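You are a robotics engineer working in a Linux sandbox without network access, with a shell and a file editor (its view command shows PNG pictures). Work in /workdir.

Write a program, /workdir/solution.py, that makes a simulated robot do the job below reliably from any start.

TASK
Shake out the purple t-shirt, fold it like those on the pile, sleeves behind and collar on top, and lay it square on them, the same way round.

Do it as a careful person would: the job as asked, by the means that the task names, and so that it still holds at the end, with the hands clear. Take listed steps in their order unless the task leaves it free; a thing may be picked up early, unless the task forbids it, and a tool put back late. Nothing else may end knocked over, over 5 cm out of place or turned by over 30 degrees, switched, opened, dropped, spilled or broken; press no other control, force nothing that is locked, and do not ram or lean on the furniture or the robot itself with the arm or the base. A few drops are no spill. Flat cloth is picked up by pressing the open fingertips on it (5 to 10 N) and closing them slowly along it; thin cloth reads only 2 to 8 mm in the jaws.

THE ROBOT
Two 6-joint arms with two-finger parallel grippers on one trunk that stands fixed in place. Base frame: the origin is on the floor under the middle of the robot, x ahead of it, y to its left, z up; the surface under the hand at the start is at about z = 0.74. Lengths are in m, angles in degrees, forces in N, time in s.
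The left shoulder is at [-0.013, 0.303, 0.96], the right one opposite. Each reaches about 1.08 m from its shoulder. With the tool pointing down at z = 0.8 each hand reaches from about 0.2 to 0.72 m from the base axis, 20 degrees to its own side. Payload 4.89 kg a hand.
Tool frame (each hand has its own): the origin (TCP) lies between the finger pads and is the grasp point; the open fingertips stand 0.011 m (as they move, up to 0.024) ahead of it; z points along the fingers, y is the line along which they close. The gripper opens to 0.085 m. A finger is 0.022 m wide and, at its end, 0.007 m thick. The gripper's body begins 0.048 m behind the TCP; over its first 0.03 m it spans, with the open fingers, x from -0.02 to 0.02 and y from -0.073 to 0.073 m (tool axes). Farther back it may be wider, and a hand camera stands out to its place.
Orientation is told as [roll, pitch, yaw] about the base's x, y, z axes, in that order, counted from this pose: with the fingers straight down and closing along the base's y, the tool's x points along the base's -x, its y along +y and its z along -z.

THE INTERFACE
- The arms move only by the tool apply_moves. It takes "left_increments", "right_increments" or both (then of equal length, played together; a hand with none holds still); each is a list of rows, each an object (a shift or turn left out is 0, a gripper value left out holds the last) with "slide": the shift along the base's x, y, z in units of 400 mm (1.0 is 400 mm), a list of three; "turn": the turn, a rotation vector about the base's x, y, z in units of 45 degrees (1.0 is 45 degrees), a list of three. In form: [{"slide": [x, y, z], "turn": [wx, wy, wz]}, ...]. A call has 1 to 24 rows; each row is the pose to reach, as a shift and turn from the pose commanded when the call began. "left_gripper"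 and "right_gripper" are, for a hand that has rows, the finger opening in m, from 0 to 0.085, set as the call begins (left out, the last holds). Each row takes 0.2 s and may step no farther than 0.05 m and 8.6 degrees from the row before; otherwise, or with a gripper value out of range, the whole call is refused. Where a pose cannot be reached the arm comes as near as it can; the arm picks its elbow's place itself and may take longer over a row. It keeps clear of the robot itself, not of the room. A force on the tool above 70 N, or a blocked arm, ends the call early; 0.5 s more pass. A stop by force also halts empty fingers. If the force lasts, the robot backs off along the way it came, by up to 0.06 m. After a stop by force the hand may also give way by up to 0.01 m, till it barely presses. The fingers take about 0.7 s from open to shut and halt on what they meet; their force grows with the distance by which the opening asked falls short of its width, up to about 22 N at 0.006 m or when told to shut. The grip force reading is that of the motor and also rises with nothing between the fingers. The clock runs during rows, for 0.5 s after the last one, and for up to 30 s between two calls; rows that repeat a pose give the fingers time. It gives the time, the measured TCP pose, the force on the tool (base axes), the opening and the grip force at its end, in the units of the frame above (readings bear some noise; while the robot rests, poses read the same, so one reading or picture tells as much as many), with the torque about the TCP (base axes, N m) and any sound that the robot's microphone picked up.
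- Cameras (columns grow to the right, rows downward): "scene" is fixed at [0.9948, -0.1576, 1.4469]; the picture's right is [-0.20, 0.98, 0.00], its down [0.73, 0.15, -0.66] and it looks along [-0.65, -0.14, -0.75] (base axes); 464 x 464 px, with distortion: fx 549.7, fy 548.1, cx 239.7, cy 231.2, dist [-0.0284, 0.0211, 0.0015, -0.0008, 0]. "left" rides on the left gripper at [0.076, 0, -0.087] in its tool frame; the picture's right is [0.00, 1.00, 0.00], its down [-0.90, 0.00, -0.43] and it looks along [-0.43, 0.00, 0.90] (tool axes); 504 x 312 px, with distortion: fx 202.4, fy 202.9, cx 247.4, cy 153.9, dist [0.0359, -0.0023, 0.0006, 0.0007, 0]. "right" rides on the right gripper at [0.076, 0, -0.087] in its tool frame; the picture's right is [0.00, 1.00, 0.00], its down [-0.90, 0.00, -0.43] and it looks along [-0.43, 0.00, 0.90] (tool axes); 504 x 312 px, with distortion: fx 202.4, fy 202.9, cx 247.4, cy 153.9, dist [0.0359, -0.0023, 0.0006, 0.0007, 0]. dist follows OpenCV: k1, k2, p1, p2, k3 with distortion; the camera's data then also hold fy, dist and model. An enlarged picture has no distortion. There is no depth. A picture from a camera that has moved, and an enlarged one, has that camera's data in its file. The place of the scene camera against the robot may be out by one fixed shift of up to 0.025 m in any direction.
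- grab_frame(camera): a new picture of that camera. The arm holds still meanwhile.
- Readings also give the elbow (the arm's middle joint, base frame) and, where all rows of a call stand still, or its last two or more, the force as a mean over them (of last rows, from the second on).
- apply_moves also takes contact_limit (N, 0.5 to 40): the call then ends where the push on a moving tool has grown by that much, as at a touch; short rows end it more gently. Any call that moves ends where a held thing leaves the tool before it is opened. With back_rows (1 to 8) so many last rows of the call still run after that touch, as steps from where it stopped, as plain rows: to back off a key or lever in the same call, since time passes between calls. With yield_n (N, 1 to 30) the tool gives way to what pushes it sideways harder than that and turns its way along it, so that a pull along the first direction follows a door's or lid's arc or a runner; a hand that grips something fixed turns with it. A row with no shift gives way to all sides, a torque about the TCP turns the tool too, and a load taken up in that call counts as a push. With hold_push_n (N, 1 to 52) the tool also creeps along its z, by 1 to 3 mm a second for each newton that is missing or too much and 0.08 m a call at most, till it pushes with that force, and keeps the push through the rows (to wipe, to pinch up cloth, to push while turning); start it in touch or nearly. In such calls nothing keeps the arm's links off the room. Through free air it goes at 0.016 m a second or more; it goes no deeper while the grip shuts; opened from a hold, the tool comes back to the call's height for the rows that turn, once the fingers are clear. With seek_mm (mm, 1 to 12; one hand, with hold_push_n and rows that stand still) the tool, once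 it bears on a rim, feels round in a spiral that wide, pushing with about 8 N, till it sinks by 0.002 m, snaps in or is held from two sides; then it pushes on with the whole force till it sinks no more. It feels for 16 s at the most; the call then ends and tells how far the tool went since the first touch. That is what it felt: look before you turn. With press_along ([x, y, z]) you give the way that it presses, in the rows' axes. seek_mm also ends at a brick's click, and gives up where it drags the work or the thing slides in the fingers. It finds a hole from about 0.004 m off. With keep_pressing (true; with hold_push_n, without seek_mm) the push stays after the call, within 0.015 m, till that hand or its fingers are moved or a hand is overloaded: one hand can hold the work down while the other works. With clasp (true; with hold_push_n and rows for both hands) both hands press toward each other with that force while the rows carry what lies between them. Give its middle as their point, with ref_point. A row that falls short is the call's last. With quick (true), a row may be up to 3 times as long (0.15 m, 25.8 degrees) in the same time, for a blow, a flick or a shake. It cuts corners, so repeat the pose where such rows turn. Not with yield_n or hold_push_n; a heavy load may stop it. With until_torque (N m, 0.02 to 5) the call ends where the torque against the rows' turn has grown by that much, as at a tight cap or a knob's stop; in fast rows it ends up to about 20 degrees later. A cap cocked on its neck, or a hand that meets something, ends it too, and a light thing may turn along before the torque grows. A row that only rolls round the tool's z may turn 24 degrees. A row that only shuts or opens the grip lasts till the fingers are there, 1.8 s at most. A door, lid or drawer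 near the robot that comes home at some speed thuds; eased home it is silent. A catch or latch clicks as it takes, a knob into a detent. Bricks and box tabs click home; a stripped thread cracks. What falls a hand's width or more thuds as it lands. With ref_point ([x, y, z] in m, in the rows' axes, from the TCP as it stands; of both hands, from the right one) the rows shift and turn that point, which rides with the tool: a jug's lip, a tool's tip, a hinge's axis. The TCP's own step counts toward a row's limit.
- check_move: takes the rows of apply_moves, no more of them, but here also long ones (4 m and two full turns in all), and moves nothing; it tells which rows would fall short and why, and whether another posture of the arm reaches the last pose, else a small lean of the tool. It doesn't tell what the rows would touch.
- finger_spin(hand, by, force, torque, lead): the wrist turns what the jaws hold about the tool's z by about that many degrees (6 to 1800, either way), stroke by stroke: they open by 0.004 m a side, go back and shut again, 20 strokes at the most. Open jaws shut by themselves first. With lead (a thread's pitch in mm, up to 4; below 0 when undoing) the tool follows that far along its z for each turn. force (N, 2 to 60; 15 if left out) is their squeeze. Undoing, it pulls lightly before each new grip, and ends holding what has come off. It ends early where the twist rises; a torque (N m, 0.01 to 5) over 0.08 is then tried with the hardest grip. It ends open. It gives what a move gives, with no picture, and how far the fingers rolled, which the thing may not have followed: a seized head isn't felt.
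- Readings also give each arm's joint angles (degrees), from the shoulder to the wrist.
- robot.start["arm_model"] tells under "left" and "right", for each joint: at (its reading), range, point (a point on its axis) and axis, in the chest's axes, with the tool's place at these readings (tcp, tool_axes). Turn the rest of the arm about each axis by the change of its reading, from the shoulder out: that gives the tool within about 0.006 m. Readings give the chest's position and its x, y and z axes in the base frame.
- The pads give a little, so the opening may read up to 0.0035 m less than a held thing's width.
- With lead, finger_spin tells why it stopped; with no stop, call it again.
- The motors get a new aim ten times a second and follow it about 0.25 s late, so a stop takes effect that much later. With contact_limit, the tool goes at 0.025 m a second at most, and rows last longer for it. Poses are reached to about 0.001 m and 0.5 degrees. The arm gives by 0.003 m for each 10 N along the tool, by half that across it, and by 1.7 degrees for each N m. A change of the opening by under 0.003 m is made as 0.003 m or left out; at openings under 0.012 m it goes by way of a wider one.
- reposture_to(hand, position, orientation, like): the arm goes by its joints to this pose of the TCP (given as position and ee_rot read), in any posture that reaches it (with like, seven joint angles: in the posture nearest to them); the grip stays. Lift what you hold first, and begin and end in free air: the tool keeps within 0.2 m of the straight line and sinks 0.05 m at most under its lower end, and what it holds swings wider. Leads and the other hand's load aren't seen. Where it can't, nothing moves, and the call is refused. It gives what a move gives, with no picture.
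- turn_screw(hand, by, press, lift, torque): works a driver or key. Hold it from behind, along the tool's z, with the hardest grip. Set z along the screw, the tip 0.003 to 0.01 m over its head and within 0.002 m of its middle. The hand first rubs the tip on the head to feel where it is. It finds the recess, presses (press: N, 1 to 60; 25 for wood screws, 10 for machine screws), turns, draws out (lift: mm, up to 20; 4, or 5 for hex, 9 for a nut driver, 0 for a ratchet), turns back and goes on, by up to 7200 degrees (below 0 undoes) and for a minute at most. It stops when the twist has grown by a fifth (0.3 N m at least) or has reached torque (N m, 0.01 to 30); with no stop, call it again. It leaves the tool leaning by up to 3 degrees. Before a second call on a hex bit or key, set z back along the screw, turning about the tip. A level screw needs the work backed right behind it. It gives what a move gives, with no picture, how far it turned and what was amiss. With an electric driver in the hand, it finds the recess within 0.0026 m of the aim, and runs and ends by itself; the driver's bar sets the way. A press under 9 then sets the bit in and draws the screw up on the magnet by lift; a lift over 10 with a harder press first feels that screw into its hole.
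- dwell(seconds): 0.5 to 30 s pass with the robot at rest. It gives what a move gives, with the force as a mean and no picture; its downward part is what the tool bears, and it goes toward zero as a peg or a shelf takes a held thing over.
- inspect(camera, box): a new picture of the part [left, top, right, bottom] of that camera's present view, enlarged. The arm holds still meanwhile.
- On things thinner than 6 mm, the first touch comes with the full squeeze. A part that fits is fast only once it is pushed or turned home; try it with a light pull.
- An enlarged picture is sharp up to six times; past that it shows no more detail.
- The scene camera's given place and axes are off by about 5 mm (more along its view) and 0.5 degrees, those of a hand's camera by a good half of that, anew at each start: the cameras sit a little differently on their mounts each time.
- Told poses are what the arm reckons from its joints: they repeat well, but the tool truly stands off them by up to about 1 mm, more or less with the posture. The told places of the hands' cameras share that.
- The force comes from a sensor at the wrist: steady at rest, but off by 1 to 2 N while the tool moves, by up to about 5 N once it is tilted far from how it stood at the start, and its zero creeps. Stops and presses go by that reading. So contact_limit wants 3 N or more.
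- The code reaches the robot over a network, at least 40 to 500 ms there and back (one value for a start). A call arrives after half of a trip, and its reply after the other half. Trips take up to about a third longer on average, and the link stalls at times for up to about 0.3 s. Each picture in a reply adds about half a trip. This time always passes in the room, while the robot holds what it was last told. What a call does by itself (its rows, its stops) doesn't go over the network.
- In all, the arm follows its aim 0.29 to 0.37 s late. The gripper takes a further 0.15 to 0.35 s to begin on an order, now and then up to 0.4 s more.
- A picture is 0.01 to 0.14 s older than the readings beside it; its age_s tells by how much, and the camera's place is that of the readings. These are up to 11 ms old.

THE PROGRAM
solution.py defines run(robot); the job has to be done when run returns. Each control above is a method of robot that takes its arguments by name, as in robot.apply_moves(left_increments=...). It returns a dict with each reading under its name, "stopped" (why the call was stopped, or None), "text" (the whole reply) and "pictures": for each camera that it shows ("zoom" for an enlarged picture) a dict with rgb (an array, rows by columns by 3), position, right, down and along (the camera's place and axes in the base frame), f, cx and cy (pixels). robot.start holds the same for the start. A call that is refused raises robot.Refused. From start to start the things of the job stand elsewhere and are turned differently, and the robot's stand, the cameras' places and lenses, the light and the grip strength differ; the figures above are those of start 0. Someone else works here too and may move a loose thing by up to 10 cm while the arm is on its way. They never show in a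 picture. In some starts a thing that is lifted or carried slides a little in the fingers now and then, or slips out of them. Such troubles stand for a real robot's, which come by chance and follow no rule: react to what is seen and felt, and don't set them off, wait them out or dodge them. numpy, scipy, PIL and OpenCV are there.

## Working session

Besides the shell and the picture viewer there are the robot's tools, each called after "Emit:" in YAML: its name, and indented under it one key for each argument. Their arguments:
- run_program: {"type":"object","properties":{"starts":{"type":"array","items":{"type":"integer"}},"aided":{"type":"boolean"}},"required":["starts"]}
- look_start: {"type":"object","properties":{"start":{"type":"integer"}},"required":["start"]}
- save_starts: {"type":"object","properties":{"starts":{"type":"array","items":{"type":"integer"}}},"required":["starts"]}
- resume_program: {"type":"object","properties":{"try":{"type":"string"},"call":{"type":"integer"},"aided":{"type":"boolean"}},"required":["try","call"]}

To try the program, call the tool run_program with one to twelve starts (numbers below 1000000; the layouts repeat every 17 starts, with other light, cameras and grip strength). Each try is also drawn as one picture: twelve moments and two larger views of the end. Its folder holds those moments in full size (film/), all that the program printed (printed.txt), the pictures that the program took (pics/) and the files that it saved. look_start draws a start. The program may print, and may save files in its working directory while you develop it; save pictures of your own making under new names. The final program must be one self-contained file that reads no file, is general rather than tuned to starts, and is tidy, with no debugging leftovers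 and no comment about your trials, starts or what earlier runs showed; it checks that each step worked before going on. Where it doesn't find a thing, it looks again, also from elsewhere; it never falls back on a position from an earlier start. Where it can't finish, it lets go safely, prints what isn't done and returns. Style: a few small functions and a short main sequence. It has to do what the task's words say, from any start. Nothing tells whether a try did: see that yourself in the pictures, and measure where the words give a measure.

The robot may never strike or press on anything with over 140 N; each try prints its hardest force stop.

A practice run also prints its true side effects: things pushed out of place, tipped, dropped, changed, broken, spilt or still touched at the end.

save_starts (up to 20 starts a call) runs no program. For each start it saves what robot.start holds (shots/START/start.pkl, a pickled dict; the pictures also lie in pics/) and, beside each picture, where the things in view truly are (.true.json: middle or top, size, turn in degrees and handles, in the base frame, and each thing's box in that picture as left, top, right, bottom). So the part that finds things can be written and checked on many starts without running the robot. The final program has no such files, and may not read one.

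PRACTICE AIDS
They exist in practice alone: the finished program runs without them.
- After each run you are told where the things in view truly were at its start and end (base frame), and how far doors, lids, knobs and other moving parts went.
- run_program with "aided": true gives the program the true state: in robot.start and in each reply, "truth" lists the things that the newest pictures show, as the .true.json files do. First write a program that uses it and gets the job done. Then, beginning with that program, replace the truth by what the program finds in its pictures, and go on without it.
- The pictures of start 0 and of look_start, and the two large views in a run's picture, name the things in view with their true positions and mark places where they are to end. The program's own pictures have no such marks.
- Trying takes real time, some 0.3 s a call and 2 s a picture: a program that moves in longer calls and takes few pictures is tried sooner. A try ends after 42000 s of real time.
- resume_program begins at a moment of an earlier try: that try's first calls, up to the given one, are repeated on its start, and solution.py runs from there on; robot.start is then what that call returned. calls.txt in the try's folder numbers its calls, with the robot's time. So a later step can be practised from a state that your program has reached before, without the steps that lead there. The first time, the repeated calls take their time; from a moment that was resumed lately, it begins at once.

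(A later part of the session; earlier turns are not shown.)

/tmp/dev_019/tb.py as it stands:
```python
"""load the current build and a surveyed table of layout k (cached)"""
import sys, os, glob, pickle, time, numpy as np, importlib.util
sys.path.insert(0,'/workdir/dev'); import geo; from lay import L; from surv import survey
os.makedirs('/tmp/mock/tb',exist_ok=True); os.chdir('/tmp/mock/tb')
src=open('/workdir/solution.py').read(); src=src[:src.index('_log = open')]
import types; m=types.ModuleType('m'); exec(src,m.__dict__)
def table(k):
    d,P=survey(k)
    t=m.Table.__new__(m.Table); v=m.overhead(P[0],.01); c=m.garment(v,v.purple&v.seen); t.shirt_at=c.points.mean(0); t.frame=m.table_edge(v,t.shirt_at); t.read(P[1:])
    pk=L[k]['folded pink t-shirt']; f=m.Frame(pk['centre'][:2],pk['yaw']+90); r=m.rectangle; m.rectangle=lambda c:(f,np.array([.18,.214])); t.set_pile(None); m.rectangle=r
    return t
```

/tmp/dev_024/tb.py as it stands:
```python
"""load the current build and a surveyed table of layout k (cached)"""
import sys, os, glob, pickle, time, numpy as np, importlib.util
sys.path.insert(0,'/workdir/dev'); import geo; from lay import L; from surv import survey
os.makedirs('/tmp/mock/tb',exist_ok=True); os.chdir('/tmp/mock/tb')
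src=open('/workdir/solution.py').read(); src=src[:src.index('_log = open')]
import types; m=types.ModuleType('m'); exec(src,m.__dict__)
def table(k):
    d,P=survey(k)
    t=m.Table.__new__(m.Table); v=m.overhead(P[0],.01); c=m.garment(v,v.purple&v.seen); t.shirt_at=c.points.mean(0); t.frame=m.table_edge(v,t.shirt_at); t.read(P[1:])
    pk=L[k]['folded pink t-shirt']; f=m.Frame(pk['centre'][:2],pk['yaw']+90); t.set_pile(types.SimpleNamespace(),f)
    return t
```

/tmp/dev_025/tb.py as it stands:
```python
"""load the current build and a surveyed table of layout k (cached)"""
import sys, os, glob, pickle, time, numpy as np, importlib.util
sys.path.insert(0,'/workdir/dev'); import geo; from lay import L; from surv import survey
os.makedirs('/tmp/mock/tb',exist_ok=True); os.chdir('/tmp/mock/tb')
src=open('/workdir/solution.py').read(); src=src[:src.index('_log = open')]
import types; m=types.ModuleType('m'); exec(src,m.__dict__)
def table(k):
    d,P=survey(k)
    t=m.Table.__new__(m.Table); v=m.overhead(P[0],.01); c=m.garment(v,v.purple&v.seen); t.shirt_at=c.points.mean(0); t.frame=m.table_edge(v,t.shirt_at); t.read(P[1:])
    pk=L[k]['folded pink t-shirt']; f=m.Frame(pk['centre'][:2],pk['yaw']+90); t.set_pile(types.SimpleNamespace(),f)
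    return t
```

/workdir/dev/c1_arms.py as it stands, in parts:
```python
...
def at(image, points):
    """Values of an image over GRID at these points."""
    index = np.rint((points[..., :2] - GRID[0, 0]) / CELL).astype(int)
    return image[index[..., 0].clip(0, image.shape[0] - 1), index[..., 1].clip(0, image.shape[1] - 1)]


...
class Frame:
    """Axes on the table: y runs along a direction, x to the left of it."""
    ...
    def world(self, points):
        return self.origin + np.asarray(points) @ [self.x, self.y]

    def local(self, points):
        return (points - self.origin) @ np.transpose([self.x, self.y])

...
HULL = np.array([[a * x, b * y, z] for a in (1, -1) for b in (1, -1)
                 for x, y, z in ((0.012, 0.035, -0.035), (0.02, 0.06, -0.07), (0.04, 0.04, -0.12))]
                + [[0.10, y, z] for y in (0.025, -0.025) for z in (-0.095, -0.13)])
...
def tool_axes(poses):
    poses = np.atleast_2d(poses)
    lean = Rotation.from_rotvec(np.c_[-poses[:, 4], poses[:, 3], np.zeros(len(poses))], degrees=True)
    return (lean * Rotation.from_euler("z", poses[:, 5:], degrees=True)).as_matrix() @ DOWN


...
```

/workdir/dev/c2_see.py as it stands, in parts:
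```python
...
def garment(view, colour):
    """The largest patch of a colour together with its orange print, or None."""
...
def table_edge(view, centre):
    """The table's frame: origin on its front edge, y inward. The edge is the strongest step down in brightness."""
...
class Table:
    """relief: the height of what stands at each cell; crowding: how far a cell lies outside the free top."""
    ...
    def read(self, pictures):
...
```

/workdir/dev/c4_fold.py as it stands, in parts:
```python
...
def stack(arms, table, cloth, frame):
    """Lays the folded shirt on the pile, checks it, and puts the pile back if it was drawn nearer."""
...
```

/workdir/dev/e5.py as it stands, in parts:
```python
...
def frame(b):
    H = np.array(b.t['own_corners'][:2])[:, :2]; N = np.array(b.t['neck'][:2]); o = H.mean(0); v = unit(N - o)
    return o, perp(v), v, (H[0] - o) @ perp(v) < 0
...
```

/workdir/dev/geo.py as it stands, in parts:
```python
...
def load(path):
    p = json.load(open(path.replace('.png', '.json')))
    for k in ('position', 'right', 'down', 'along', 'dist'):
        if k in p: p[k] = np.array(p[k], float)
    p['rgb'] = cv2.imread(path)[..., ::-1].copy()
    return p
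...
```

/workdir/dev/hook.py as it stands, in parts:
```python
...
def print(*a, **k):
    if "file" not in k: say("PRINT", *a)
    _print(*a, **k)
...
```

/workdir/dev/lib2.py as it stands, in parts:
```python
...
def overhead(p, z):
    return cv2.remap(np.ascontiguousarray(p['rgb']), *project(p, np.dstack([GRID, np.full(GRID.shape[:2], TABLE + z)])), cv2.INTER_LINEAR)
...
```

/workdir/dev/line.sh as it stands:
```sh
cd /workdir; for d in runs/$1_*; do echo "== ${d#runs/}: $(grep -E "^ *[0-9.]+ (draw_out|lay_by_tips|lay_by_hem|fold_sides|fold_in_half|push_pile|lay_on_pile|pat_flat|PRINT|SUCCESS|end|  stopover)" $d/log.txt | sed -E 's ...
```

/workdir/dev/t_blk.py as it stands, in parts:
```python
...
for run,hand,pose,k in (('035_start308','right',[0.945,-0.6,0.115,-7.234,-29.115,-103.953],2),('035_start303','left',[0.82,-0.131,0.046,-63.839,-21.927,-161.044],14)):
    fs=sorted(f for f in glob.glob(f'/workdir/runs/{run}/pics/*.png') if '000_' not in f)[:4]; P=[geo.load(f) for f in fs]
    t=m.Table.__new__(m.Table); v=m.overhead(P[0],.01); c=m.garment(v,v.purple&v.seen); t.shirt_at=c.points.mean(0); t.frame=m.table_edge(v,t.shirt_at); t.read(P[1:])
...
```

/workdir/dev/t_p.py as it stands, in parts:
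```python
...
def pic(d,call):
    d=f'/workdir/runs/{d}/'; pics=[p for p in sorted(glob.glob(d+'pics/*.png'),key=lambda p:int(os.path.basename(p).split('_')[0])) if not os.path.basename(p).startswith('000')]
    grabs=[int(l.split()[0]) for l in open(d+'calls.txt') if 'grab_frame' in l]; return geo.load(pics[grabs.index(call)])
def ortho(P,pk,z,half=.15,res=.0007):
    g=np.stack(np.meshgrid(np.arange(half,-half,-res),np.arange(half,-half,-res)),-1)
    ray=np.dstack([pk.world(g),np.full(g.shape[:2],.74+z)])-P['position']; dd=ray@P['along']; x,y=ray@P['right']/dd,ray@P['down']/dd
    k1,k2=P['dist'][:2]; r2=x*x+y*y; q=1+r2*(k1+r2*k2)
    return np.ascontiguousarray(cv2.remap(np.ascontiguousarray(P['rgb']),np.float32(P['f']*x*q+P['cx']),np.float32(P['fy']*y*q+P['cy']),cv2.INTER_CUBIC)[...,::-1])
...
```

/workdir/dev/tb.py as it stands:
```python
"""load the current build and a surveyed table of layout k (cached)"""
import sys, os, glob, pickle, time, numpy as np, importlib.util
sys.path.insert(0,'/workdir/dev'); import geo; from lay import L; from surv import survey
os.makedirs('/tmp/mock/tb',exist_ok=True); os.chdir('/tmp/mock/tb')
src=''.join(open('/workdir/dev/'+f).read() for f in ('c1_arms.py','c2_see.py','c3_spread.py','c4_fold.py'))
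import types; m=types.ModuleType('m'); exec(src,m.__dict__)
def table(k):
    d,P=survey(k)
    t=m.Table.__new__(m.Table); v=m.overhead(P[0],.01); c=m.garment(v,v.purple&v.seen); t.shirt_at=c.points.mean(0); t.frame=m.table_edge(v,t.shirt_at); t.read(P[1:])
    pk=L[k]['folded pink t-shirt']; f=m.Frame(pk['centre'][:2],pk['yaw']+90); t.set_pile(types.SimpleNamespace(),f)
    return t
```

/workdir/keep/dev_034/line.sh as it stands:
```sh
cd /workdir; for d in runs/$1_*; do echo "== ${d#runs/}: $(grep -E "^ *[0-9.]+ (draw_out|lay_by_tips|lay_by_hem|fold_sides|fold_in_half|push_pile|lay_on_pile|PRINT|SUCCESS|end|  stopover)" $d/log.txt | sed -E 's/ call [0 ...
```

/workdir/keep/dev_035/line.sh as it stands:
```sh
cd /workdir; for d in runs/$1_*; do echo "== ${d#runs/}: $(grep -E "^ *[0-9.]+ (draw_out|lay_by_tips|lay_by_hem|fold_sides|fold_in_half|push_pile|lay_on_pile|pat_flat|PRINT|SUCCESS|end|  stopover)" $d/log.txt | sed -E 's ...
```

Emit:
run_program:
  starts: [65,70,72,76,77,79,34,36,38,42,43,47]
  aided: false

```text
start 65: the program ran to its end; ended at 448 s after 179 calls; force stops 0; side effects: none; picture: runs/038_start65/film.png
truly, at the start (base frame, m): purple t-shirt middle [0.696, -0.321, 0.772], its own corners (two of the hem, then the upper outer ends) [[0.636, -0.269, 0.741], [0.693, -0.314, 0.741], [0.661, -0.425, 0.741], [0.711, -0.228, 0.741]], the middle of its top edge [0.739, -0.397, 0.745], 20% lying open; folded pink t-shirt middle [0.405, -0.557, 0.771], turned -134.0 degrees
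truly, at the end (base frame, m): purple t-shirt middle [0.371, -0.533, 0.794], its own corners (two of the hem, then the upper outer ends) [[0.481, -0.547, 0.783], [0.385, -0.634, 0.786], [0.424, -0.527, 0.786], [0.367, -0.605, 0.804]], the middle of its top edge [0.45, -0.624, 0.783], 29% lying open; folded pink t-shirt middle [0.383, -0.538, 0.771], turned -134.0 degrees

start 70: the program ran to its end; ended at 573 s after 189 calls; force stops 0; side effects: none; picture: runs/038_start70/film.png
truly, at the start (base frame, m): purple t-shirt middle [0.678, -0.335, 0.775], its own corners (two of the hem, then the upper outer ends) [[0.642, -0.361, 0.741], [0.663, -0.312, 0.742], [0.752, -0.247, 0.741], [0.69, -0.404, 0.741]], the middle of its top edge [0.699, -0.315, 0.796], 19% lying open; folded pink t-shirt middle [0.417, -0.608, 0.771], turned -134.0 degrees; folded yellow t-shirt middle [0.417, -0.613, 0.75], turned -135.0 degrees
truly, at the end (base frame, m): purple t-shirt middle [0.739, -0.503, 0.758], its own corners (two of the hem, then the upper outer ends) [[0.791, -0.435, 0.753], [0.624, -0.391, 0.745], [0.689, -0.412, 0.741], [0.744, -0.48, 0.766]], the middle of its top edge [0.797, -0.438, 0.741], 29% lying open; folded pink t-shirt middle [0.42, -0.612, 0.771], turned -136.0 degrees; folded yellow t-shirt middle [0.419, -0.616, 0.75], turned -136.0 degrees
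Starting over: the shirt on the pile is askew
Not done: cap

start 72: the program ran to its end; ended at 397 s after 152 calls; force stops 0; side effects: none; picture: runs/038_start72/film.png
truly, at the start (base frame, m): purple t-shirt middle [0.696, -0.387, 0.775], its own corners (two of the hem, then the upper outer ends) [[0.732, -0.361, 0.741], [0.71, -0.411, 0.742], [0.621, -0.476, 0.741], [0.683, -0.318, 0.741]], the middle of its top edge [0.675, -0.408, 0.796], 18% lying open; folded pink t-shirt middle [0.442, -0.67, 0.771], turned -123.0 degrees; folded yellow t-shirt middle [0.447, -0.672, 0.75], turned -124.0 degrees
truly, at the end (base frame, m): purple t-shirt middle [0.45, -0.679, 0.793], its own corners (two of the hem, then the upper outer ends) [[0.552, -0.705, 0.786], [0.517, -0.774, 0.786], [0.482, -0.651, 0.799], [0.481, -0.739, 0.794]], the middle of its top edge [0.544, -0.743, 0.79], 28% lying open; folded pink t-shirt middle [0.46, -0.674, 0.771], turned -117.0 degrees; folded yellow t-shirt middle [0.463, -0.677, 0.75], turned -118.0 degrees

start 76: the program ran to its end; ended at 569 s after 177 calls; force stops 0; side effects: none; picture: runs/038_start76/film.png
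truly, at the start (base frame, m): purple t-shirt middle [0.677, -0.331, 0.772], its own corners (two of the hem, then the upper outer ends) [[0.738, -0.382, 0.741], [0.68, -0.338, 0.741], [0.713, -0.227, 0.741], [0.663, -0.423, 0.741]], the middle of its top edge [0.635, -0.254, 0.745], 20% lying open; folded pink t-shirt middle [0.412, -0.58, 0.771], turned -113.0 degrees; folded yellow t-shirt middle [0.412, -0.586, 0.75], turned -114.0 degrees
truly, at the end (base frame, m): purple t-shirt middle [0.681, -0.273, 0.755], its own corners (two of the hem, then the upper outer ends) [[0.746, -0.365, 0.746], [0.589, -0.322, 0.746], [0.712, -0.333, 0.758], [0.708, -0.295, 0.749]], the middle of its top edge [0.665, -0.4, 0.743], 30% lying open; folded pink t-shirt middle [0.409, -0.59, 0.771], turned -126.0 degrees; folded yellow t-shirt middle [0.414, -0.588, 0.75], turned -118.0 degrees
Not done: cap

start 77: the program ran to its end; ended at 582 s after 204 calls; force stops 0; side effects: none; picture: runs/038_start77/film.png
truly, at the start (base frame, m): purple t-shirt middle [0.677, -0.331, 0.772], its own corners (two of the hem, then the upper outer ends) [[0.738, -0.382, 0.741], [0.68, -0.338, 0.741], [0.713, -0.227, 0.741], [0.663, -0.423, 0.741]], the middle of its top edge [0.635, -0.254, 0.745], 20% lying open; folded pink t-shirt middle [0.452, -0.6, 0.771], turned -121.0 degrees; folded yellow t-shirt middle [0.456, -0.602, 0.75], turned -122.0 degrees; washing tub middle [0.956, -0.029, 0.782], turned -149.0 degrees
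truly, at the end (base frame, m): purple t-shirt middle [0.729, -0.407, 0.755], its own corners (two of the hem, then the upper outer ends) [[0.524, -0.297, 0.753], [0.798, -0.412, 0.751], [0.8, -0.566, 0.741], [0.84, -0.237, 0.741]], the middle of its top edge [0.704, -0.402, 0.742], 39% lying open; folded pink t-shirt middle [0.45, -0.588, 0.771], turned -121.0 degrees; folded yellow t-shirt middle [0.42, -0.607, 0.75], turned -126.0 degrees
Not done: cap

start 79: the program ran to its end; ended at 352 s after 148 calls; force stops 0; side effects: none; picture: runs/038_start79/film.png
truly, at the start (base frame, m): purple t-shirt middle [0.731, -0.281, 0.775], its own corners (two of the hem, then the upper outer ends) [[0.767, -0.255, 0.741], [0.746, -0.305, 0.742], [0.656, -0.37, 0.741], [0.718, -0.212, 0.741]], the middle of its top edge [0.71, -0.302, 0.796], 18% lying open; folded pink t-shirt middle [0.447, -0.571, 0.771], turned -147.0 degrees; folded yellow t-shirt middle [0.44, -0.579, 0.75], turned -148.0 degrees
truly, at the end (base frame, m): purple t-shirt middle [0.425, -0.553, 0.795], its own corners (two of the hem, then the upper outer ends) [[0.517, -0.559, 0.79], [0.402, -0.668, 0.783], [0.457, -0.555, 0.802], [0.399, -0.609, 0.792]], the middle of its top edge [0.487, -0.66, 0.783], 29% lying open; folded pink t-shirt middle [0.444, -0.577, 0.771], turned -149.0 degrees; folded yellow t-shirt middle [0.438, -0.582, 0.75], turned -150.0 degrees

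start 34: the program ran to its end; ended at 573 s after 207 calls; force stops 0; side effects: none; picture: runs/038_start34/film.png
truly, at the start (base frame, m): purple t-shirt middle [0.731, -0.352, 0.775], its own corners (two of the hem, then the upper outer ends) [[0.767, -0.326, 0.741], [0.746, -0.375, 0.742], [0.656, -0.44, 0.741], [0.718, -0.283, 0.741]], the middle of its top edge [0.71, -0.372, 0.796], 18% lying open; folded pink t-shirt middle [0.453, -0.656, 0.771], turned -153.0 degrees; folded yellow t-shirt middle [0.45, -0.659, 0.75], turned -154.0 degrees
truly, at the end (base frame, m): purple t-shirt middle [0.752, -0.411, 0.749], its own corners (two of the hem, then the upper outer ends) [[0.798, -0.213, 0.742], [0.827, -0.377, 0.777], [0.787, -0.536, 0.741], [0.534, -0.363, 0.755]], the middle of its top edge [0.674, -0.569, 0.745], 68% lying open; folded pink t-shirt middle [0.453, -0.656, 0.771], turned -153.0 degrees; folded yellow t-shirt middle [0.45, -0.659, 0.75], turned -154.0 degrees
Not done: cap

start 36: the program ran to its end; ended at 523 s after 196 calls; force stops 0; side effects: none; picture: runs/038_start36/film.png
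truly, at the start (base frame, m): purple t-shirt middle [0.678, -0.335, 0.775], its own corners (two of the hem, then the upper outer ends) [[0.642, -0.361, 0.741], [0.663, -0.312, 0.742], [0.752, -0.247, 0.741], [0.69, -0.404, 0.741]], the middle of its top edge [0.699, -0.315, 0.796], 19% lying open; folded pink t-shirt middle [0.417, -0.608, 0.771], turned -134.0 degrees; folded yellow t-shirt middle [0.417, -0.613, 0.75], turned -135.0 degrees
truly, at the end (base frame, m): purple t-shirt middle [0.422, -0.614, 0.797], its own corners (two of the hem, then the upper outer ends) [[0.547, -0.63, 0.779], [0.464, -0.699, 0.79], [0.394, -0.654, 0.791], [0.423, -0.637, 0.813]], the middle of its top edge [0.512, -0.68, 0.784], 25% lying open; folded pink t-shirt middle [0.423, -0.611, 0.771], turned -127.0 degrees; folded yellow t-shirt middle [0.429, -0.613, 0.75], turned -128.0 degrees

start 38: the program ran to its end; ended at 454 s after 173 calls; force stops 0; side effects: none; picture: runs/038_start38/film.png
truly, at the start (base frame, m): purple t-shirt middle [0.696, -0.387, 0.775], its own corners (two of the hem, then the upper outer ends) [[0.732, -0.361, 0.741], [0.71, -0.411, 0.742], [0.621, -0.476, 0.741], [0.683, -0.318, 0.741]], the middle of its top edge [0.675, -0.408, 0.796], 18% lying open; folded pink t-shirt middle [0.442, -0.67, 0.771], turned -123.0 degrees; folded yellow t-shirt middle [0.447, -0.672, 0.75], turned -124.0 degrees
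truly, at the end (base frame, m): purple t-shirt middle [0.449, -0.666, 0.797], its own corners (two of the hem, then the upper outer ends) [[0.575, -0.67, 0.798], [0.484, -0.749, 0.787], [0.457, -0.68, 0.787], [0.482, -0.663, 0.801]], the middle of its top edge [0.556, -0.718, 0.783], 28% lying open; folded pink t-shirt middle [0.453, -0.675, 0.771], turned -122.0 degrees; folded yellow t-shirt middle [0.458, -0.675, 0.75], turned -122.0 degrees

start 42: the program ran to its end; ended at 498 s after 187 calls; force stops 1, the hardest at 70 N; side effects: none; picture: runs/038_start42/film.png
truly, at the start (base frame, m): purple t-shirt middle [0.677, -0.331, 0.772], its own corners (two of the hem, then the upper outer ends) [[0.738, -0.382, 0.741], [0.68, -0.338, 0.741], [0.713, -0.227, 0.741], [0.663, -0.423, 0.741]], the middle of its top edge [0.635, -0.254, 0.745], 20% lying open; folded pink t-shirt middle [0.412, -0.58, 0.771], turned -113.0 degrees; folded yellow t-shirt middle [0.412, -0.586, 0.75], turned -114.0 degrees
truly, at the end (base frame, m): purple t-shirt middle [0.411, -0.578, 0.798], its own corners (two of the hem, then the upper outer ends) [[0.514, -0.588, 0.783], [0.464, -0.66, 0.783], [0.416, -0.604, 0.786], [0.419, -0.573, 0.799]], the middle of its top edge [0.522, -0.617, 0.782], 27% lying open; folded pink t-shirt middle [0.414, -0.58, 0.771], turned -114.0 degrees; folded yellow t-shirt middle [0.416, -0.584, 0.75], turned -115.0 degrees

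start 43: the program ran to its end; ended at 530 s after 189 calls; force stops 0; side effects: none; picture: runs/038_start43/film.png
truly, at the start (base frame, m): purple t-shirt middle [0.677, -0.331, 0.772], its own corners (two of the hem, then the upper outer ends) [[0.738, -0.382, 0.741], [0.68, -0.338, 0.741], [0.713, -0.227, 0.741], [0.663, -0.423, 0.741]], the middle of its top edge [0.635, -0.254, 0.745], 20% lying open; folded pink t-shirt middle [0.452, -0.6, 0.771], turned -121.0 degrees; folded yellow t-shirt middle [0.456, -0.602, 0.75], turned -122.0 degrees
truly, at the end (base frame, m): purple t-shirt middle [0.438, -0.601, 0.796], its own corners (two of the hem, then the upper outer ends) [[0.545, -0.591, 0.786], [0.471, -0.7, 0.787], [0.487, -0.629, 0.802], [0.451, -0.584, 0.788]], the middle of its top edge [0.537, -0.647, 0.784], 29% lying open; folded pink t-shirt middle [0.448, -0.606, 0.771], turned -115.0 degrees; folded yellow t-shirt middle [0.453, -0.606, 0.75], turned -122.0 degrees

start 47: the program ran to its end; ended at 593 s after 214 calls; force stops 0; side effects: tee pile was pushed out of place; picture: runs/038_start47/film.png
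truly, at the start (base frame, m): purple t-shirt middle [0.696, -0.321, 0.772], its own corners (two of the hem, then the upper outer ends) [[0.636, -0.269, 0.741], [0.693, -0.314, 0.741], [0.661, -0.425, 0.741], [0.711, -0.228, 0.741]], the middle of its top edge [0.739, -0.397, 0.745], 20% lying open; folded pink t-shirt middle [0.454, -0.589, 0.771], turned -115.0 degrees; folded yellow t-shirt middle [0.456, -0.593, 0.75], turned -116.0 degrees
truly, at the end (base frame, m): purple t-shirt middle [0.482, -0.453, 0.799], its own corners (two of the hem, then the upper outer ends) [[0.54, -0.462, 0.787], [0.545, -0.513, 0.784], [0.563, -0.439, 0.792], [0.485, -0.435, 0.789]], the middle of its top edge [0.595, -0.497, 0.783], 27% lying open; folded pink t-shirt middle [0.493, -0.477, 0.771], turned -117.0 degrees; folded yellow t-shirt middle [0.507, -0.481, 0.75], turned -122.0 degrees
Not done: cap
```

```bash
cd /workdir; bash dev/line.sh 038; grep -n "STOP\|FORCE\|TRAVEL\|CRASH" runs/038_*/log.txt | cut -c1-250; grep -E "faults|lowest" runs/038_*/log.txt | sed 's/runs.038_//; s/.log.txt//' | cut -c1-230
```

```text
== 038_start34: 46:draw 76:tips 106:hem 143:tips 145:draw 176:tips 211:tips 241:draw 275:tips 306:tips 344:hem 380:hem 424:tips 459:hem 492:hem 531:tips 533:hem 571:Not done: cap 573:end 
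== 038_start36: 45:draw 74:tips 112:tips 141:hem 179:hem 220:hem 258:sides 322:half 350:lay_on_pile 350:stopover 406:push_pile 467:pat_flat 494:push_pile 521:SUCCESS 523:end 
== 038_start38: 45:draw 79:tips 114:hem 149:hem 185:sides 243:half 270:lay_on_pile 270:stopover 328:push_pile 389:pat_flat 419:push_pile 452:SUCCESS 454:end 
== 038_start42: 46:draw 79:tips 110:hem 143:hem 182:hem 221:sides 284:half 334:lay_on_pile 334:stopover 388:push_pile 446:pat_flat 482:push_pile 495:SUCCESS 497:end 
== 038_start43: 47:draw 80:tips 116:hem 153:hem 190:hem 233:sides 291:half 379:lay_on_pile 379:stopover 440:push_pile 487:pat_flat 514:push_pile 527:SUCCESS 530:end 
== 038_start47: 46:draw 77:tips 111:tips 147:draw 176:tips 208:tips 210:draw 243:tips 277:tips 314:hem 351:hem 388:sides 451:half 482:lay_on_pile 482:stopover 536:push_pile 591:Not done: cap 592:end 
== 038_start65: 45:draw 78:tips 108:tips 142:draw 171:tips 205:hem 243:hem 274:sides 332:half 365:lay_on_pile 365:push_pile 415:pat_flat 445:SUCCESS 447:end 
== 038_start70: 50:draw 82:tips 121:tips 158:hem 204:hem 245:hem 286:hem 325:sides 391:half 423:lay_on_pile 423:push_pile 493:push_pile 524:** shirt on the pile is askew 527:draw 570:Not done: cap 572:end 
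== 038_start72: 45:draw 74:tips 109:hem 144:sides 204:half 233:lay_on_pile 233:stopover 284:push_pile 347:pat_flat 374:push_pile 395:SUCCESS 397:end 
== 038_start76: 50:draw 85:tips 119:tips 166:hem 214:tips 217:draw 253:tips 294:tips 329:hem 377:sides 468:half 499:lay_on_pile 499:stopover 566:Not done: cap 568:end 
== 038_start77: 47:draw 83:tips 118:tips 150:draw 181:tips 213:tips 243:hem 245:hem 247:tips 281:tips 312:tips 345:hem 383:hem 428:hem 467:hem 510:tips 544:tips 580:Not done: cap 582:end 
== 038_start79: 46:draw 75:tips 108:hem 149:hem 185:sides 224:half 253:lay_on_pile 253:push_pile 298:pat_flat 329:push_pile 350:SUCCESS 352:end 
runs/038_start42/log.txt:85: 288.4    STOP 108 stopped in row 4 (right hand): the force on the tool passed its limit at 70 N (the readings are from after the stop); the commanded pose is now the me
start36: 467.1   faults {'of anothe': 0.52, 'off the p': 0.75, 'askew': 0.25, 'ragged': 0.73, 'not showi': 0.73} edges [[-0.089, -0.09], [0.081, 0.121]] pile [0.175, 0.207]
start36: 489.0   faults {'of anothe': 0.47, 'off the p': 0.67, 'askew': 0.38, 'ragged': 0.69, 'not showi': 0.73} edges [[-0.089, -0.092], [0.081, 0.121]] pile [0.175, 0.207]
start36: 491.5   lowest 1 0.057 call 182 cam [0.361, -0.036]
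start36: 494.4   lowest -1 0.048 call 184 cam [-0.36, -0.035]
start36: 521.1   faults {'of anothe': 0.5, 'off the p': 0.68, 'askew': 0.38, 'ragged': 0.72, 'not showi': 0.75} edges [[-0.089, -0.092], [0.081, 0.121]] pile [0.175, 0.207]
start38: 389.0   faults {'of anothe': 0.08, 'off the p': 0.29, 'askew': 0.38, 'ragged': 0.56, 'not showi': 0.73} edges [[-0.089, -0.103], [0.093, 0.114]] pile [0.176, 0.209]
start38: 414.0   faults {'of anothe': 0.14, 'off the p': 0.27, 'askew': 0.25, 'ragged': 0.61, 'not showi': 0.74} edges [[-0.089, -0.106], [0.093, 0.113]] pile [0.176, 0.209]
start38: 416.4   lowest 1 0.058 call 153 cam [0.361, -0.036]
start38: 419.5   lowest -1 0.053 call 155 cam [-0.359, -0.036]
start38: 452.3   faults {'of anothe': 0.15, 'off the p': 0.29, 'askew': 0.25, 'ragged': 0.73, 'not showi': 0.75} edges [[-0.089, -0.106], [0.092, 0.114]] pile [0.176, 0.209]
start42: 446.7   faults {'of anothe': 0.28, 'off the p': 0.49, 'askew': 0.25, 'ragged': 0.54, 'not showi': 0.79} edges [[-0.084, -0.097], [0.091, 0.114]] pile [0.175, 0.209]
start42: 477.0   faults {'of anothe': 0.2, 'off the p': 0.32, 'askew': 0.0, 'ragged': 0.46, 'not showi': 0.79} edges [[-0.086, -0.101], [0.09, 0.113]] pile [0.175, 0.209]
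start42: 479.6   lowest 1 0.06 call 178 cam [0.36, -0.037]
start42: 482.7   lowest -1 0.063 call 180 cam [-0.361, -0.036]
start42: 495.4   faults {'of anothe': 0.24, 'off the p': 0.3, 'askew': 0.0, 'ragged': 0.55, 'not showi': 0.8} edges [[-0.086, -0.101], [0.09, 0.113]] pile [0.175, 0.209]
start43: 487.2   faults {'of anothe': 0.18, 'off the p': 0.15, 'askew': 0.38, 'ragged': 0.68, 'not showi': 0.78} edges [[-0.096, -0.106], [0.093, 0.107]] pile [0.179, 0.212]
start43: 508.6   faults {'of anothe': 0.08, 'off the p': 0.16, 'askew': 0.5, 'ragged': 0.7, 'not showi': 0.78} edges [[-0.096, -0.111], [0.093, 0.106]] pile [0.179, 0.212]
start43: 511.2   lowest 1 0.047 call 180 cam [0.359, -0.037]
start43: 514.5   lowest -1 0.055 call 182 cam [-0.36, -0.036]
start43: 527.8   faults {'of anothe': 0.04, 'off the p': 0.18, 'askew': 0.5, 'ragged': 0.76, 'not showi': 0.79} edges [[-0.096, -0.111], [0.093, 0.105]] pile [0.179, 0.212]
start65: 415.0   faults {'of anothe': 0.21, 'off the p': 0.38, 'askew': 0.5, 'ragged': 0.55, 'not showi': 0.75} edges [[-0.101, -0.109], [0.093, 0.11]] pile [0.18, 0.212]
start65: 439.8   faults {'of anothe': 0.29, 'off the p': 0.36, 'askew': 0.5, 'ragged': 0.49, 'not showi': 0.74} edges [[-0.101, -0.112], [0.095, 0.11]] pile [0.18, 0.212]
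start65: 442.2   lowest 1 0.048 call 176 cam [0.361, -0.036]
start65: 445.2   lowest -1 0.042 call 178 cam [-0.36, -0.036]
start70: 493.7   faults {'of anothe': 0.56, 'off the p': 0.61, 'askew': 1.38, 'ragged': 0.72, 'not showi': 0.78} edges [[-0.098, -0.109], [0.092, 0.114]] pile [0.176, 0.206]
start72: 347.1   faults {'of anothe': 0.02, 'off the p': 0.43, 'askew': 0.0, 'ragged': 0.56, 'not showi': 0.64} edges [[-0.1, -0.101], [0.082, 0.113]] pile [0.176, 0.208]
start72: 369.3   faults {'of anothe': 0.06, 'off the p': 0.42, 'askew': 0.12, 'ragged': 0.65, 'not showi': 0.66} edges [[-0.1, -0.103], [0.082, 0.112]] pile [0.176, 0.208]
start72: 371.7   lowest 1 0.063 call 139 cam [0.36, -0.036]
start72: 374.7   lowest -1 0.037 call 141 cam [-0.362, -0.038]
start72: 395.2   faults {'of anothe': 0.12, 'off the p': 0.43, 'askew': 0.12, 'ragged': 0.65, 'not showi': 0.66} edges [[-0.1, -0.103], [0.082, 0.113]] pile [0.176, 0.208]
start79: 298.0   faults {'of anothe': 0.13, 'off the p': 0.55, 'askew': 0.5, 'ragged': 0.92, 'not showi': 0.71} edges [[-0.1, -0.12], [0.09, 0.096]] pile [0.179, 0.21]
start79: 324.2   faults {'of anothe': 0.17, 'off the p': 0.61, 'askew': 0.25, 'ragged': 0.85, 'not showi': 0.71} edges [[-0.1, -0.121], [0.09, 0.095]] pile [0.179, 0.21]
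start79: 326.5   lowest 1 0.055 call 132 cam [0.361, -0.037]
start79: 329.4   lowest -1 0.05 call 134 cam [-0.36, -0.037]
start79: 350.1   faults {'of anothe': 0.19, 'off the p': 0.61, 'askew': 0.25, 'ragged': 0.76, 'not showi': 0.72} edges [[-0.1, -0.121], [0.09, 0.095]] pile [0.179, 0.21]
```

```bash
cd /workdir; grep -E "  strip" runs/038_*/log.txt | sed 's/runs.038_//; s/.log.txt//' | cut -c1-230; cat dev/t_seq.py; cat dev/t_sf.py
```

```text
start36: 322.7   strip [0.89, -0.304] -148.1 [[-0.069, 0.076], [-0.079, 0.08], [-0.075, 0.082], [-0.077, 0.079], [-0.08, 0.076]]
start38: 243.8   strip [0.849, -0.257] -131.1 [[-0.074, 0.074], [-0.075, 0.082], [-0.081, 0.085], [-0.081, 0.08], [-0.078, 0.079]]
start42: 284.0   strip [0.827, -0.206] -136.9 [[-0.075, 0.074], [-0.086, 0.081], [-0.09, 0.081], [-0.084, 0.083], [-0.083, 0.084]]
start42: 300.7   strip [0.824, -0.207] -136.8 [[-0.074, 0.074], [-0.085, 0.081], [-0.089, 0.08], [-0.085, 0.082], [-0.082, 0.083]]
start43: 291.1   strip [0.52, -0.527] 41.4 [[-0.088, 0.084], [-0.082, 0.085], [-0.082, 0.081], [-0.075, 0.077], [-0.078, 0.075]]
start43: 319.5   strip [0.519, -0.528] 42.2 [[-0.088, 0.081], [-0.08, 0.087], [-0.078, 0.085], [-0.074, 0.079], [-0.079, 0.075]]
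start43: 346.8   strip [0.518, -0.528] 42.1 [[-0.09, 0.082], [-0.08, 0.086], [-0.078, 0.084], [-0.074, 0.078], [-0.079, 0.074]]
start47: 451.0   strip [0.545, -0.534] 42.4 [[-0.065, 0.076], [-0.084, 0.082], [-0.086, 0.083], [-0.081, 0.082], [-0.082, 0.082]]
start65: 332.4   strip [0.863, -0.188] -132.9 [[-0.089, 0.085], [-0.084, 0.087], [-0.084, 0.085], [-0.082, 0.085], [-0.083, 0.084]]
start70: 391.1   strip [0.855, -0.217] -135.2 [[-0.07, 0.068], [-0.081, 0.08], [-0.082, 0.08], [-0.078, 0.081], [-0.08, 0.078]]
start72: 204.1   strip [0.886, -0.284] -142.7 [[-0.081, 0.078], [-0.084, 0.086], [-0.086, 0.085], [-0.083, 0.085], [-0.084, 0.083]]
start76: 468.9   strip [0.531, -0.571] 37.8 [[-0.094, 0.076], [-0.085, 0.088], [-0.08, 0.086], [-0.078, 0.08], [-0.08, 0.076]]
start79: 224.2   strip [0.94, -0.285] -159.9 [[-0.094, 0.097], [-0.093, 0.086], [-0.088, 0.077], [-0.081, 0.081], [-0.079, 0.083]]
start79: 226.2   strip [0.937, -0.285] -159.8 [[-0.092, 0.096], [-0.092, 0.085], [-0.087, 0.076], [-0.08, 0.08], [-0.077, 0.082]]
"""for each folding attempt: flat, strip, half, stopover, placed (collar up)"""
from t_p import *
def attempts(run):
  for d in sorted(glob.glob('/workdir/runs/%s_*'%run)):
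    name=os.path.basename(d); A=None; last=None; n=0
    for l in open(d+'/log.txt'):
        l=l.split('{')[0]; a=list(map(float,re.findall(r'-?\d+\.?\d*',l)))
        if 'see purple' in l: last=(int(l.split()[5]),a[3:5])
        if '  flat (' in l: flat=(last[0],m.Frame(a[1:3],a[3]).shifted([0,.22]))
        if 'fold_sides call' in l: n+=1; A=dict(name=name,n=n,flat=flat,rest=[],res='')
        if A is None: continue
        if '  strip' in l: A['strip']=(last[0],m.Frame(a[1:3],a[3]).shifted([0,.22]))
        if '  rect' in l and 'see pink' not in prev and all(c!=last[0] for c,_ in A['rest']) and 'pat' not in A: A['rest'].append((last[0],m.Frame(a[1:3],a[3])))
        if 'pat_flat' in l: A['pat']=1
        if 'PRINT' in l or 'SUCCESS' in l: A['res']=l.split(': ')[-1].strip()[-22:]; yield A; A=None
        prev=l
if __name__=='__main__':
  rows=[]
  for A in attempts(sys.argv[1]):
    if f"{A['name'][-3:]}.{A['n']}" not in sys.argv[2:]: continue
    ims=[cv2.resize(ortho(pic(A['name'],c),f,z,h),(330,330),interpolation=cv2.INTER_AREA) for (c,f),z,h in [(A['flat'],.005,.27),(A['strip'],.008,.25)]+[(r,.014 if r is not A['rest'][-1] else .055,.16) for r in A['rest'][:3]]]
    ims=[np.clip(im*(215/max(60,np.percentile(im,90))),0,255).astype(np.uint8) for im in ims]
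    row=np.hstack((ims+[0*ims[0]]*3)[:5]); cv2.putText(row,f"{A['name'][-3:]}.{A['n']} {A['res']}",(3,18),0,.6,(0,0,255),2); rows.append(row)
  cv2.imwrite('/workdir/v/a.png',np.vstack(rows))
"""each side fold: the move, and the side's half width along the shirt afterwards"""
from t_p import *
NUM=lambda l: list(map(float,re.findall(r'-?\d+\.?\d*',l)))
YS=(.02,.08,.15,.22,.29,.36)
R=[]
for d in sorted(sum([glob.glob('/workdir/runs/%s_*'%r) for r in sys.argv[1:]],[])):
    name=os.path.basename(d); on=False; prev=''; job=None
    for l in open(d+'/log.txt'):
        l=l.split('{')[0]; a=NUM(l)
        if re.search(r'\d (\w+) call',l): on='fold_sides' in l; seq=0
        if '  flat (' in l or '  frame [' in l: f0=globals().get('f'); f=m.Frame(a[1:3],a[3])
        if 'see purple' in l: call=int(l.split()[5])
        if on and ' flap ' in l: t=l.split(); F=(F if ' flap ' in prev else {}); F[t[3]]=(a[1],a[2],a[3],a[4])
        if on and ' plan [' in l: H=[]
        if on and re.search(r'(left|right) closing',l): H.append((a[2],np.array(a[3:9]),np.array(a[9:15])))
        if on and '  pinch True' in l: job=(dict(F),list(H))
        if on and '  frame [' in l and job:
            F_,H_=job; job=None; side=list(F_.values())[0][0]
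            v=m.overhead(pic(name,call),.008); c=m.garment(v,v.purple&v.seen); x,y=(f.local(c.outline)*[side,1]).T
            w=[1000*x[abs(y-k)<.01].max(initial=0) for k in YS]
            mv=[(f0.local(h[1][:2])*[side,1],f0.local(h[2][:2])*[side,1]) for h in H_]
            mode='both' if len(H_)==2 else 'slv ' if mv[0][0][1]>.2 else 'hem '
            s=[q for q in mv if q[0][1]>.2]; h=[q for q in mv if q[0][1]<=.2]
            print(name[:3],name[9:].rjust(3),mode,'%+d'%side,'sleeve',np.round(1000*np.r_[s[0][0],s[0][1][0]]).astype(int) if s else '-'*13,'hem',np.round(1000*np.r_[h[0][0],h[0][1]]).astype(int) if h else '-'*17,'w',np.round(w).astype(int),'shift',np.round(1000*f0.local(f.origin)*[side,1]).astype(int),round(m.wrap(f.angle-f0.angle)*side))
            R.append([int(name[:3]),['both','slv ','hem '].index(mode),*(1000*np.r_[s[0][0],s[0][1][0]] if s else [0]*3),*(1000*np.r_[h[0][0],h[0][1]] if h else [0]*4),*w])
        prev=l
np.save('/tmp/sf.npy',np.array(R,float))
```

```bash
cd /workdir; sed -n '78,100p' runs/038_start42/log.txt | cut -c1-330; grep -E "^(106|107|108|109|110) " runs/038_start42/poses.txt | cut -c1-400; sed -i 's/\[-3:\]/.split("start")[1]/g; s/{A\[.name.\].split("start")\[1\]}/{A["name"].split("start")[1]}/g' dev/t_seq.py; python3 - <<'E'
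s=open('/workdir/dev/t_seq.py').read()
s=s.replace('''f"{A["name"].split("start")[1]}.{A['n']}"''','''A['name'][9:]+'.%d'%A['n']''').replace('''f"{A["name"].split("start")[1]}.{A['n']} {A['res']}"''','''A['name'][9:]+' '+A['res']''')
open('/workdir/dev/t_seq.py','w').write(s)
E
cd dev; python3 t_seq.py 038 36.1 38.1 70.1 79.1
```

```text
 284.0   see purple 10 call 106 [0.671, -0.349] area 0.0693 emblem 0 whole True
 284.0   frame [0.816, -0.198] 224.8
 284.0 fold_in_half call 106
 284.0   strip [0.827, -0.206] -136.9 [[-0.075, 0.074], [-0.086, 0.081], [-0.09, 0.081], [-0.084, 0.083], [-0.083, 0.084]]
 284.0   plan [[0.858, -0.255], [0.785, -0.166]] (287, []) cpu 0.8
 284.0       right closing -157 askew -20 from [0.858, -0.255, 0.0, 14.727, -34.487, 113.123] to [0.578, -0.509, 0.034, -20.692, -8.836, 133.123] leans [38, 17, 11, 17, 24, 24, 22]
 284.0       left closing -137 askew 0 from [0.785, -0.166, 0.0, -10.254, 10.948, -46.877] to [0.499, -0.434, 0.034, -9.906, 21.549, -46.877] leans [15, 8, 15, 15, 15, 15, 24]
 288.4    STOP 108 stopped in row 4 (right hand): the force on the tool passed its limit at 70 N (the readings are from after the stop); the commanded pose is now the me
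 295.3   pinch False ('right', 0.036, [0.002, -0.001, 0.037], [-0.4, 0.2, -1.3]) ('left', 0.0364, [0.001, -0.0, 0.041], [1.0, 0.3, 1.6])
 295.3   release ('right', 0.036, [0.282, 0.254, 0.003]) ('left', 0.0364, [0.286, 0.268, 0.007])
 300.7   see purple 11 call 116 [0.67, -0.349] area 0.0679 emblem 0 whole True
 300.7   strip [0.824, -0.207] -136.8 [[-0.074, 0.074], [-0.085, 0.081], [-0.089, 0.08], [-0.085, 0.082], [-0.082, 0.083]]
 300.7   plan [[0.849, -0.26], [0.779, -0.172]] (273, []) cpu 0.7
 300.7       right closing -157 askew -20 from [0.849, -0.26, 0.0, 11.796, -27.584, 113.154] to [0.586, -0.499, 0.034, -20.688, -8.847, 133.154] leans [30, 17, 11, 17, 24, 24, 22]
 300.7       left closing -137 askew 0 from [0.779, -0.172, 0.0, -5.13, 5.471, -46.846] to [0.508, -0.426, 0.034, -9.918, 21.544, -46.846] leans [8, 8, 15, 15, 24, 22, 24]
 316.1   pinch True ('right', 0.0024, [-0.014, -0.006, 0.01], [1.2, 1.8, 7.8]) ('left', 0.0044, [-0.012, -0.012, 0.007], [2.1, 1.6, 8.1])
 320.3   release ('right', 0.0024, [-0.002, -0.0, -0.004]) ('left', 0.0044, [-0.001, -0.0, -0.004])
 323.5    route 4 tight 0.048 cost 52
 332.2   see purple 12 call 127 [0.597, -0.424] area 0.0362 emblem 0 whole True
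 334.6   see pink 12 call 129 [0.408, -0.581] area 0.0369 emblem 51 whole True
 334.6   rect [0.407, -0.581] -22.6 [0.177, 0.21] extent [[-0.09, -0.108], [0.092, 0.112]]
 334.6   pile [0.407, -0.581] -22.6
 334.6 lay_on_pile call 129
107 288.4 10 quick ('l', [0.781, -0.161, 0.88], [-0.1, -15.0, -46.5], 0.0367, [29.4, 61.1, 0.0, 40.2, 115.6, 85.5, -16.6]) ('r', [0.863, -0.268, 0.879], [0.3, -37.5, 113.3], 0.036, [-7.8, 61.0, 0.0, 37.5, 76.6, 58.8, -127.3])
108 289.7 4 ('l', [0.781, -0.162, 0.833], [-0.1, -15.3, -46.6], 0.0367, [29.4, 63.5, 0.0, 42.7, 120.8, 85.5, -16.6]) ('r', [0.864, -0.268, 0.836], [-0.2, -37.7, 113.5], 0.036, [-7.8, 63.0, 0.0, 40.3, 81.4, 58.4, -127.5])
109 291.1 3 hold_push_n ('l', [0.782, -0.162, 0.825], [-0.1, -15.0, -46.5], 0.0367, [29.4, 64.0, 0.0, 42.7, 121.1, 85.5, -16.6]) ('r', [0.865, -0.268, 0.826], [-0.1, -37.7, 113.4], 0.036, [-7.9, 63.4, 0.0, 40.6, 82.2, 58.4, -127.5])
110 292.5 3 hold_push_n ('l', [0.782, -0.162, 0.82], [-0.1, -15.0, -46.5], 0.0367, [29.4, 64.3, 0.0, 42.9, 121.6, 85.5, -16.6]) ('r', [0.865, -0.268, 0.816], [-0.1, -37.7, 113.4], 0.036, [-7.9, 63.9, 0.0, 41.1, 83.3, 58.4, -127.5])
```

View /workdir/v/a.png

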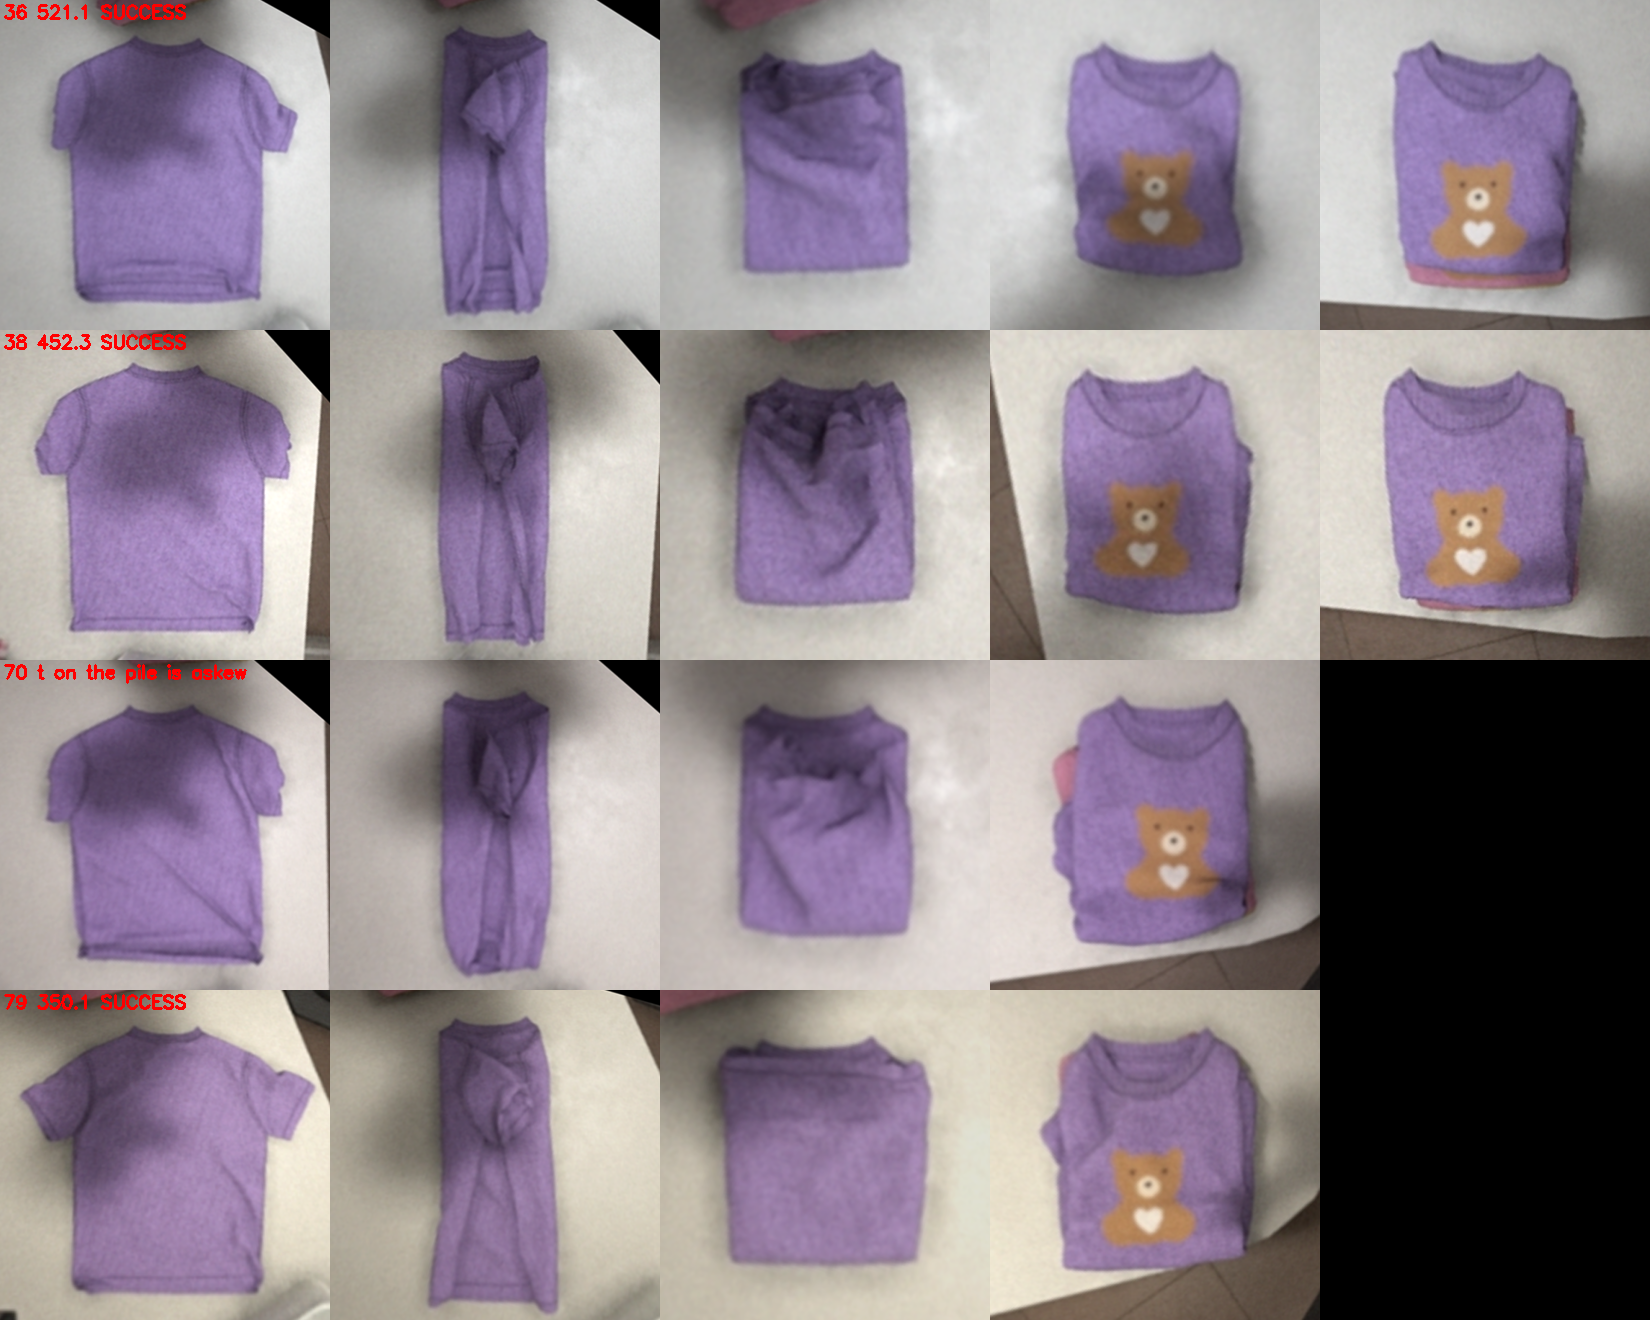

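```bash
cd /workdir; ls runs/038_start42/film; grep -E "^ *(107|108|109) " runs/038_start42/calls.txt | cut -c1-300; cat > dev/t_blk2.py <<'E'
from t_p import *
run='038_start42'
fs=sorted(f for f in glob.glob(f'/workdir/runs/{run}/pics/*.png') if '000_' not in f)[:4]; P=[geo.load(f) for f in fs]
t=m.Table.__new__(m.Table); v=m.overhead(P[0],.01); c=m.garment(v,v.purple&v.seen); t.shirt_at=c.points.mean(0); t.frame=m.table_edge(v,t.shirt_at); t.read(P[1:])
print({n:(v.get('centre'),v.get('yaw')) for n,v in L[8].items()})
ims=[]
pk=m.Frame([.84,-.21],t.frame.angle)
for call,z in ((106,0.005),(106,.083),(116,0.005)):
    im=ortho(pic(run,call),pk,z,.25,.001)
    g=np.stack(np.meshgrid(np.arange(.25,-.25,-.001),np.arange(.25,-.25,-.001)),-1); r=m.at(t.fixed,pk.world(g))
    im[cv2.Canny(np.uint8(np.clip(r*1500,0,255)),20,40)>0]=(0,255,255)
    for hand,pose in (('right',[0.858, -0.255, 0.017, 14.727, -34.487, 113.123]),('left',[0.785, -0.166, 0.013, -10.254, 10.948, -46.877])):
        pose=np.array([pose]); hull=pose[0,:3]+m.HULL@m.tool_axes(pose)[0].T
        for b in [pose[0,:3],*hull]:
            q=(.25-pk.local(b[:2]))/.001; cv2.circle(im,tuple(map(int,q)),2,(0,0,255) if hand=='right' else (0,200,0),-1); cv2.putText(im,f'{b[2]*100:.0f}',tuple(map(int,q)),0,.35,(255,255,255),1)
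    ims.append(im)
cv2.imwrite('/workdir/v/a.png',np.hstack(ims))
E
cd dev; python3 t_blk2.py
```

```text
00_0s.png
01_46s.png
02_73s.png
03_94s.png
04_115s.png
05_160s.png
06_201s.png
07_252s.png
08_298s.png
09_358s.png
10_447s.png
11_498s.png
107 288.4 s apply_moves
108 289.7 s apply_moves
109 291.1 s apply_moves
{'purple t-shirt': ([0.677, -0.331, 0.772], None), 'folded pink t-shirt': ([0.412, -0.58, 0.771], -113.0)}
```

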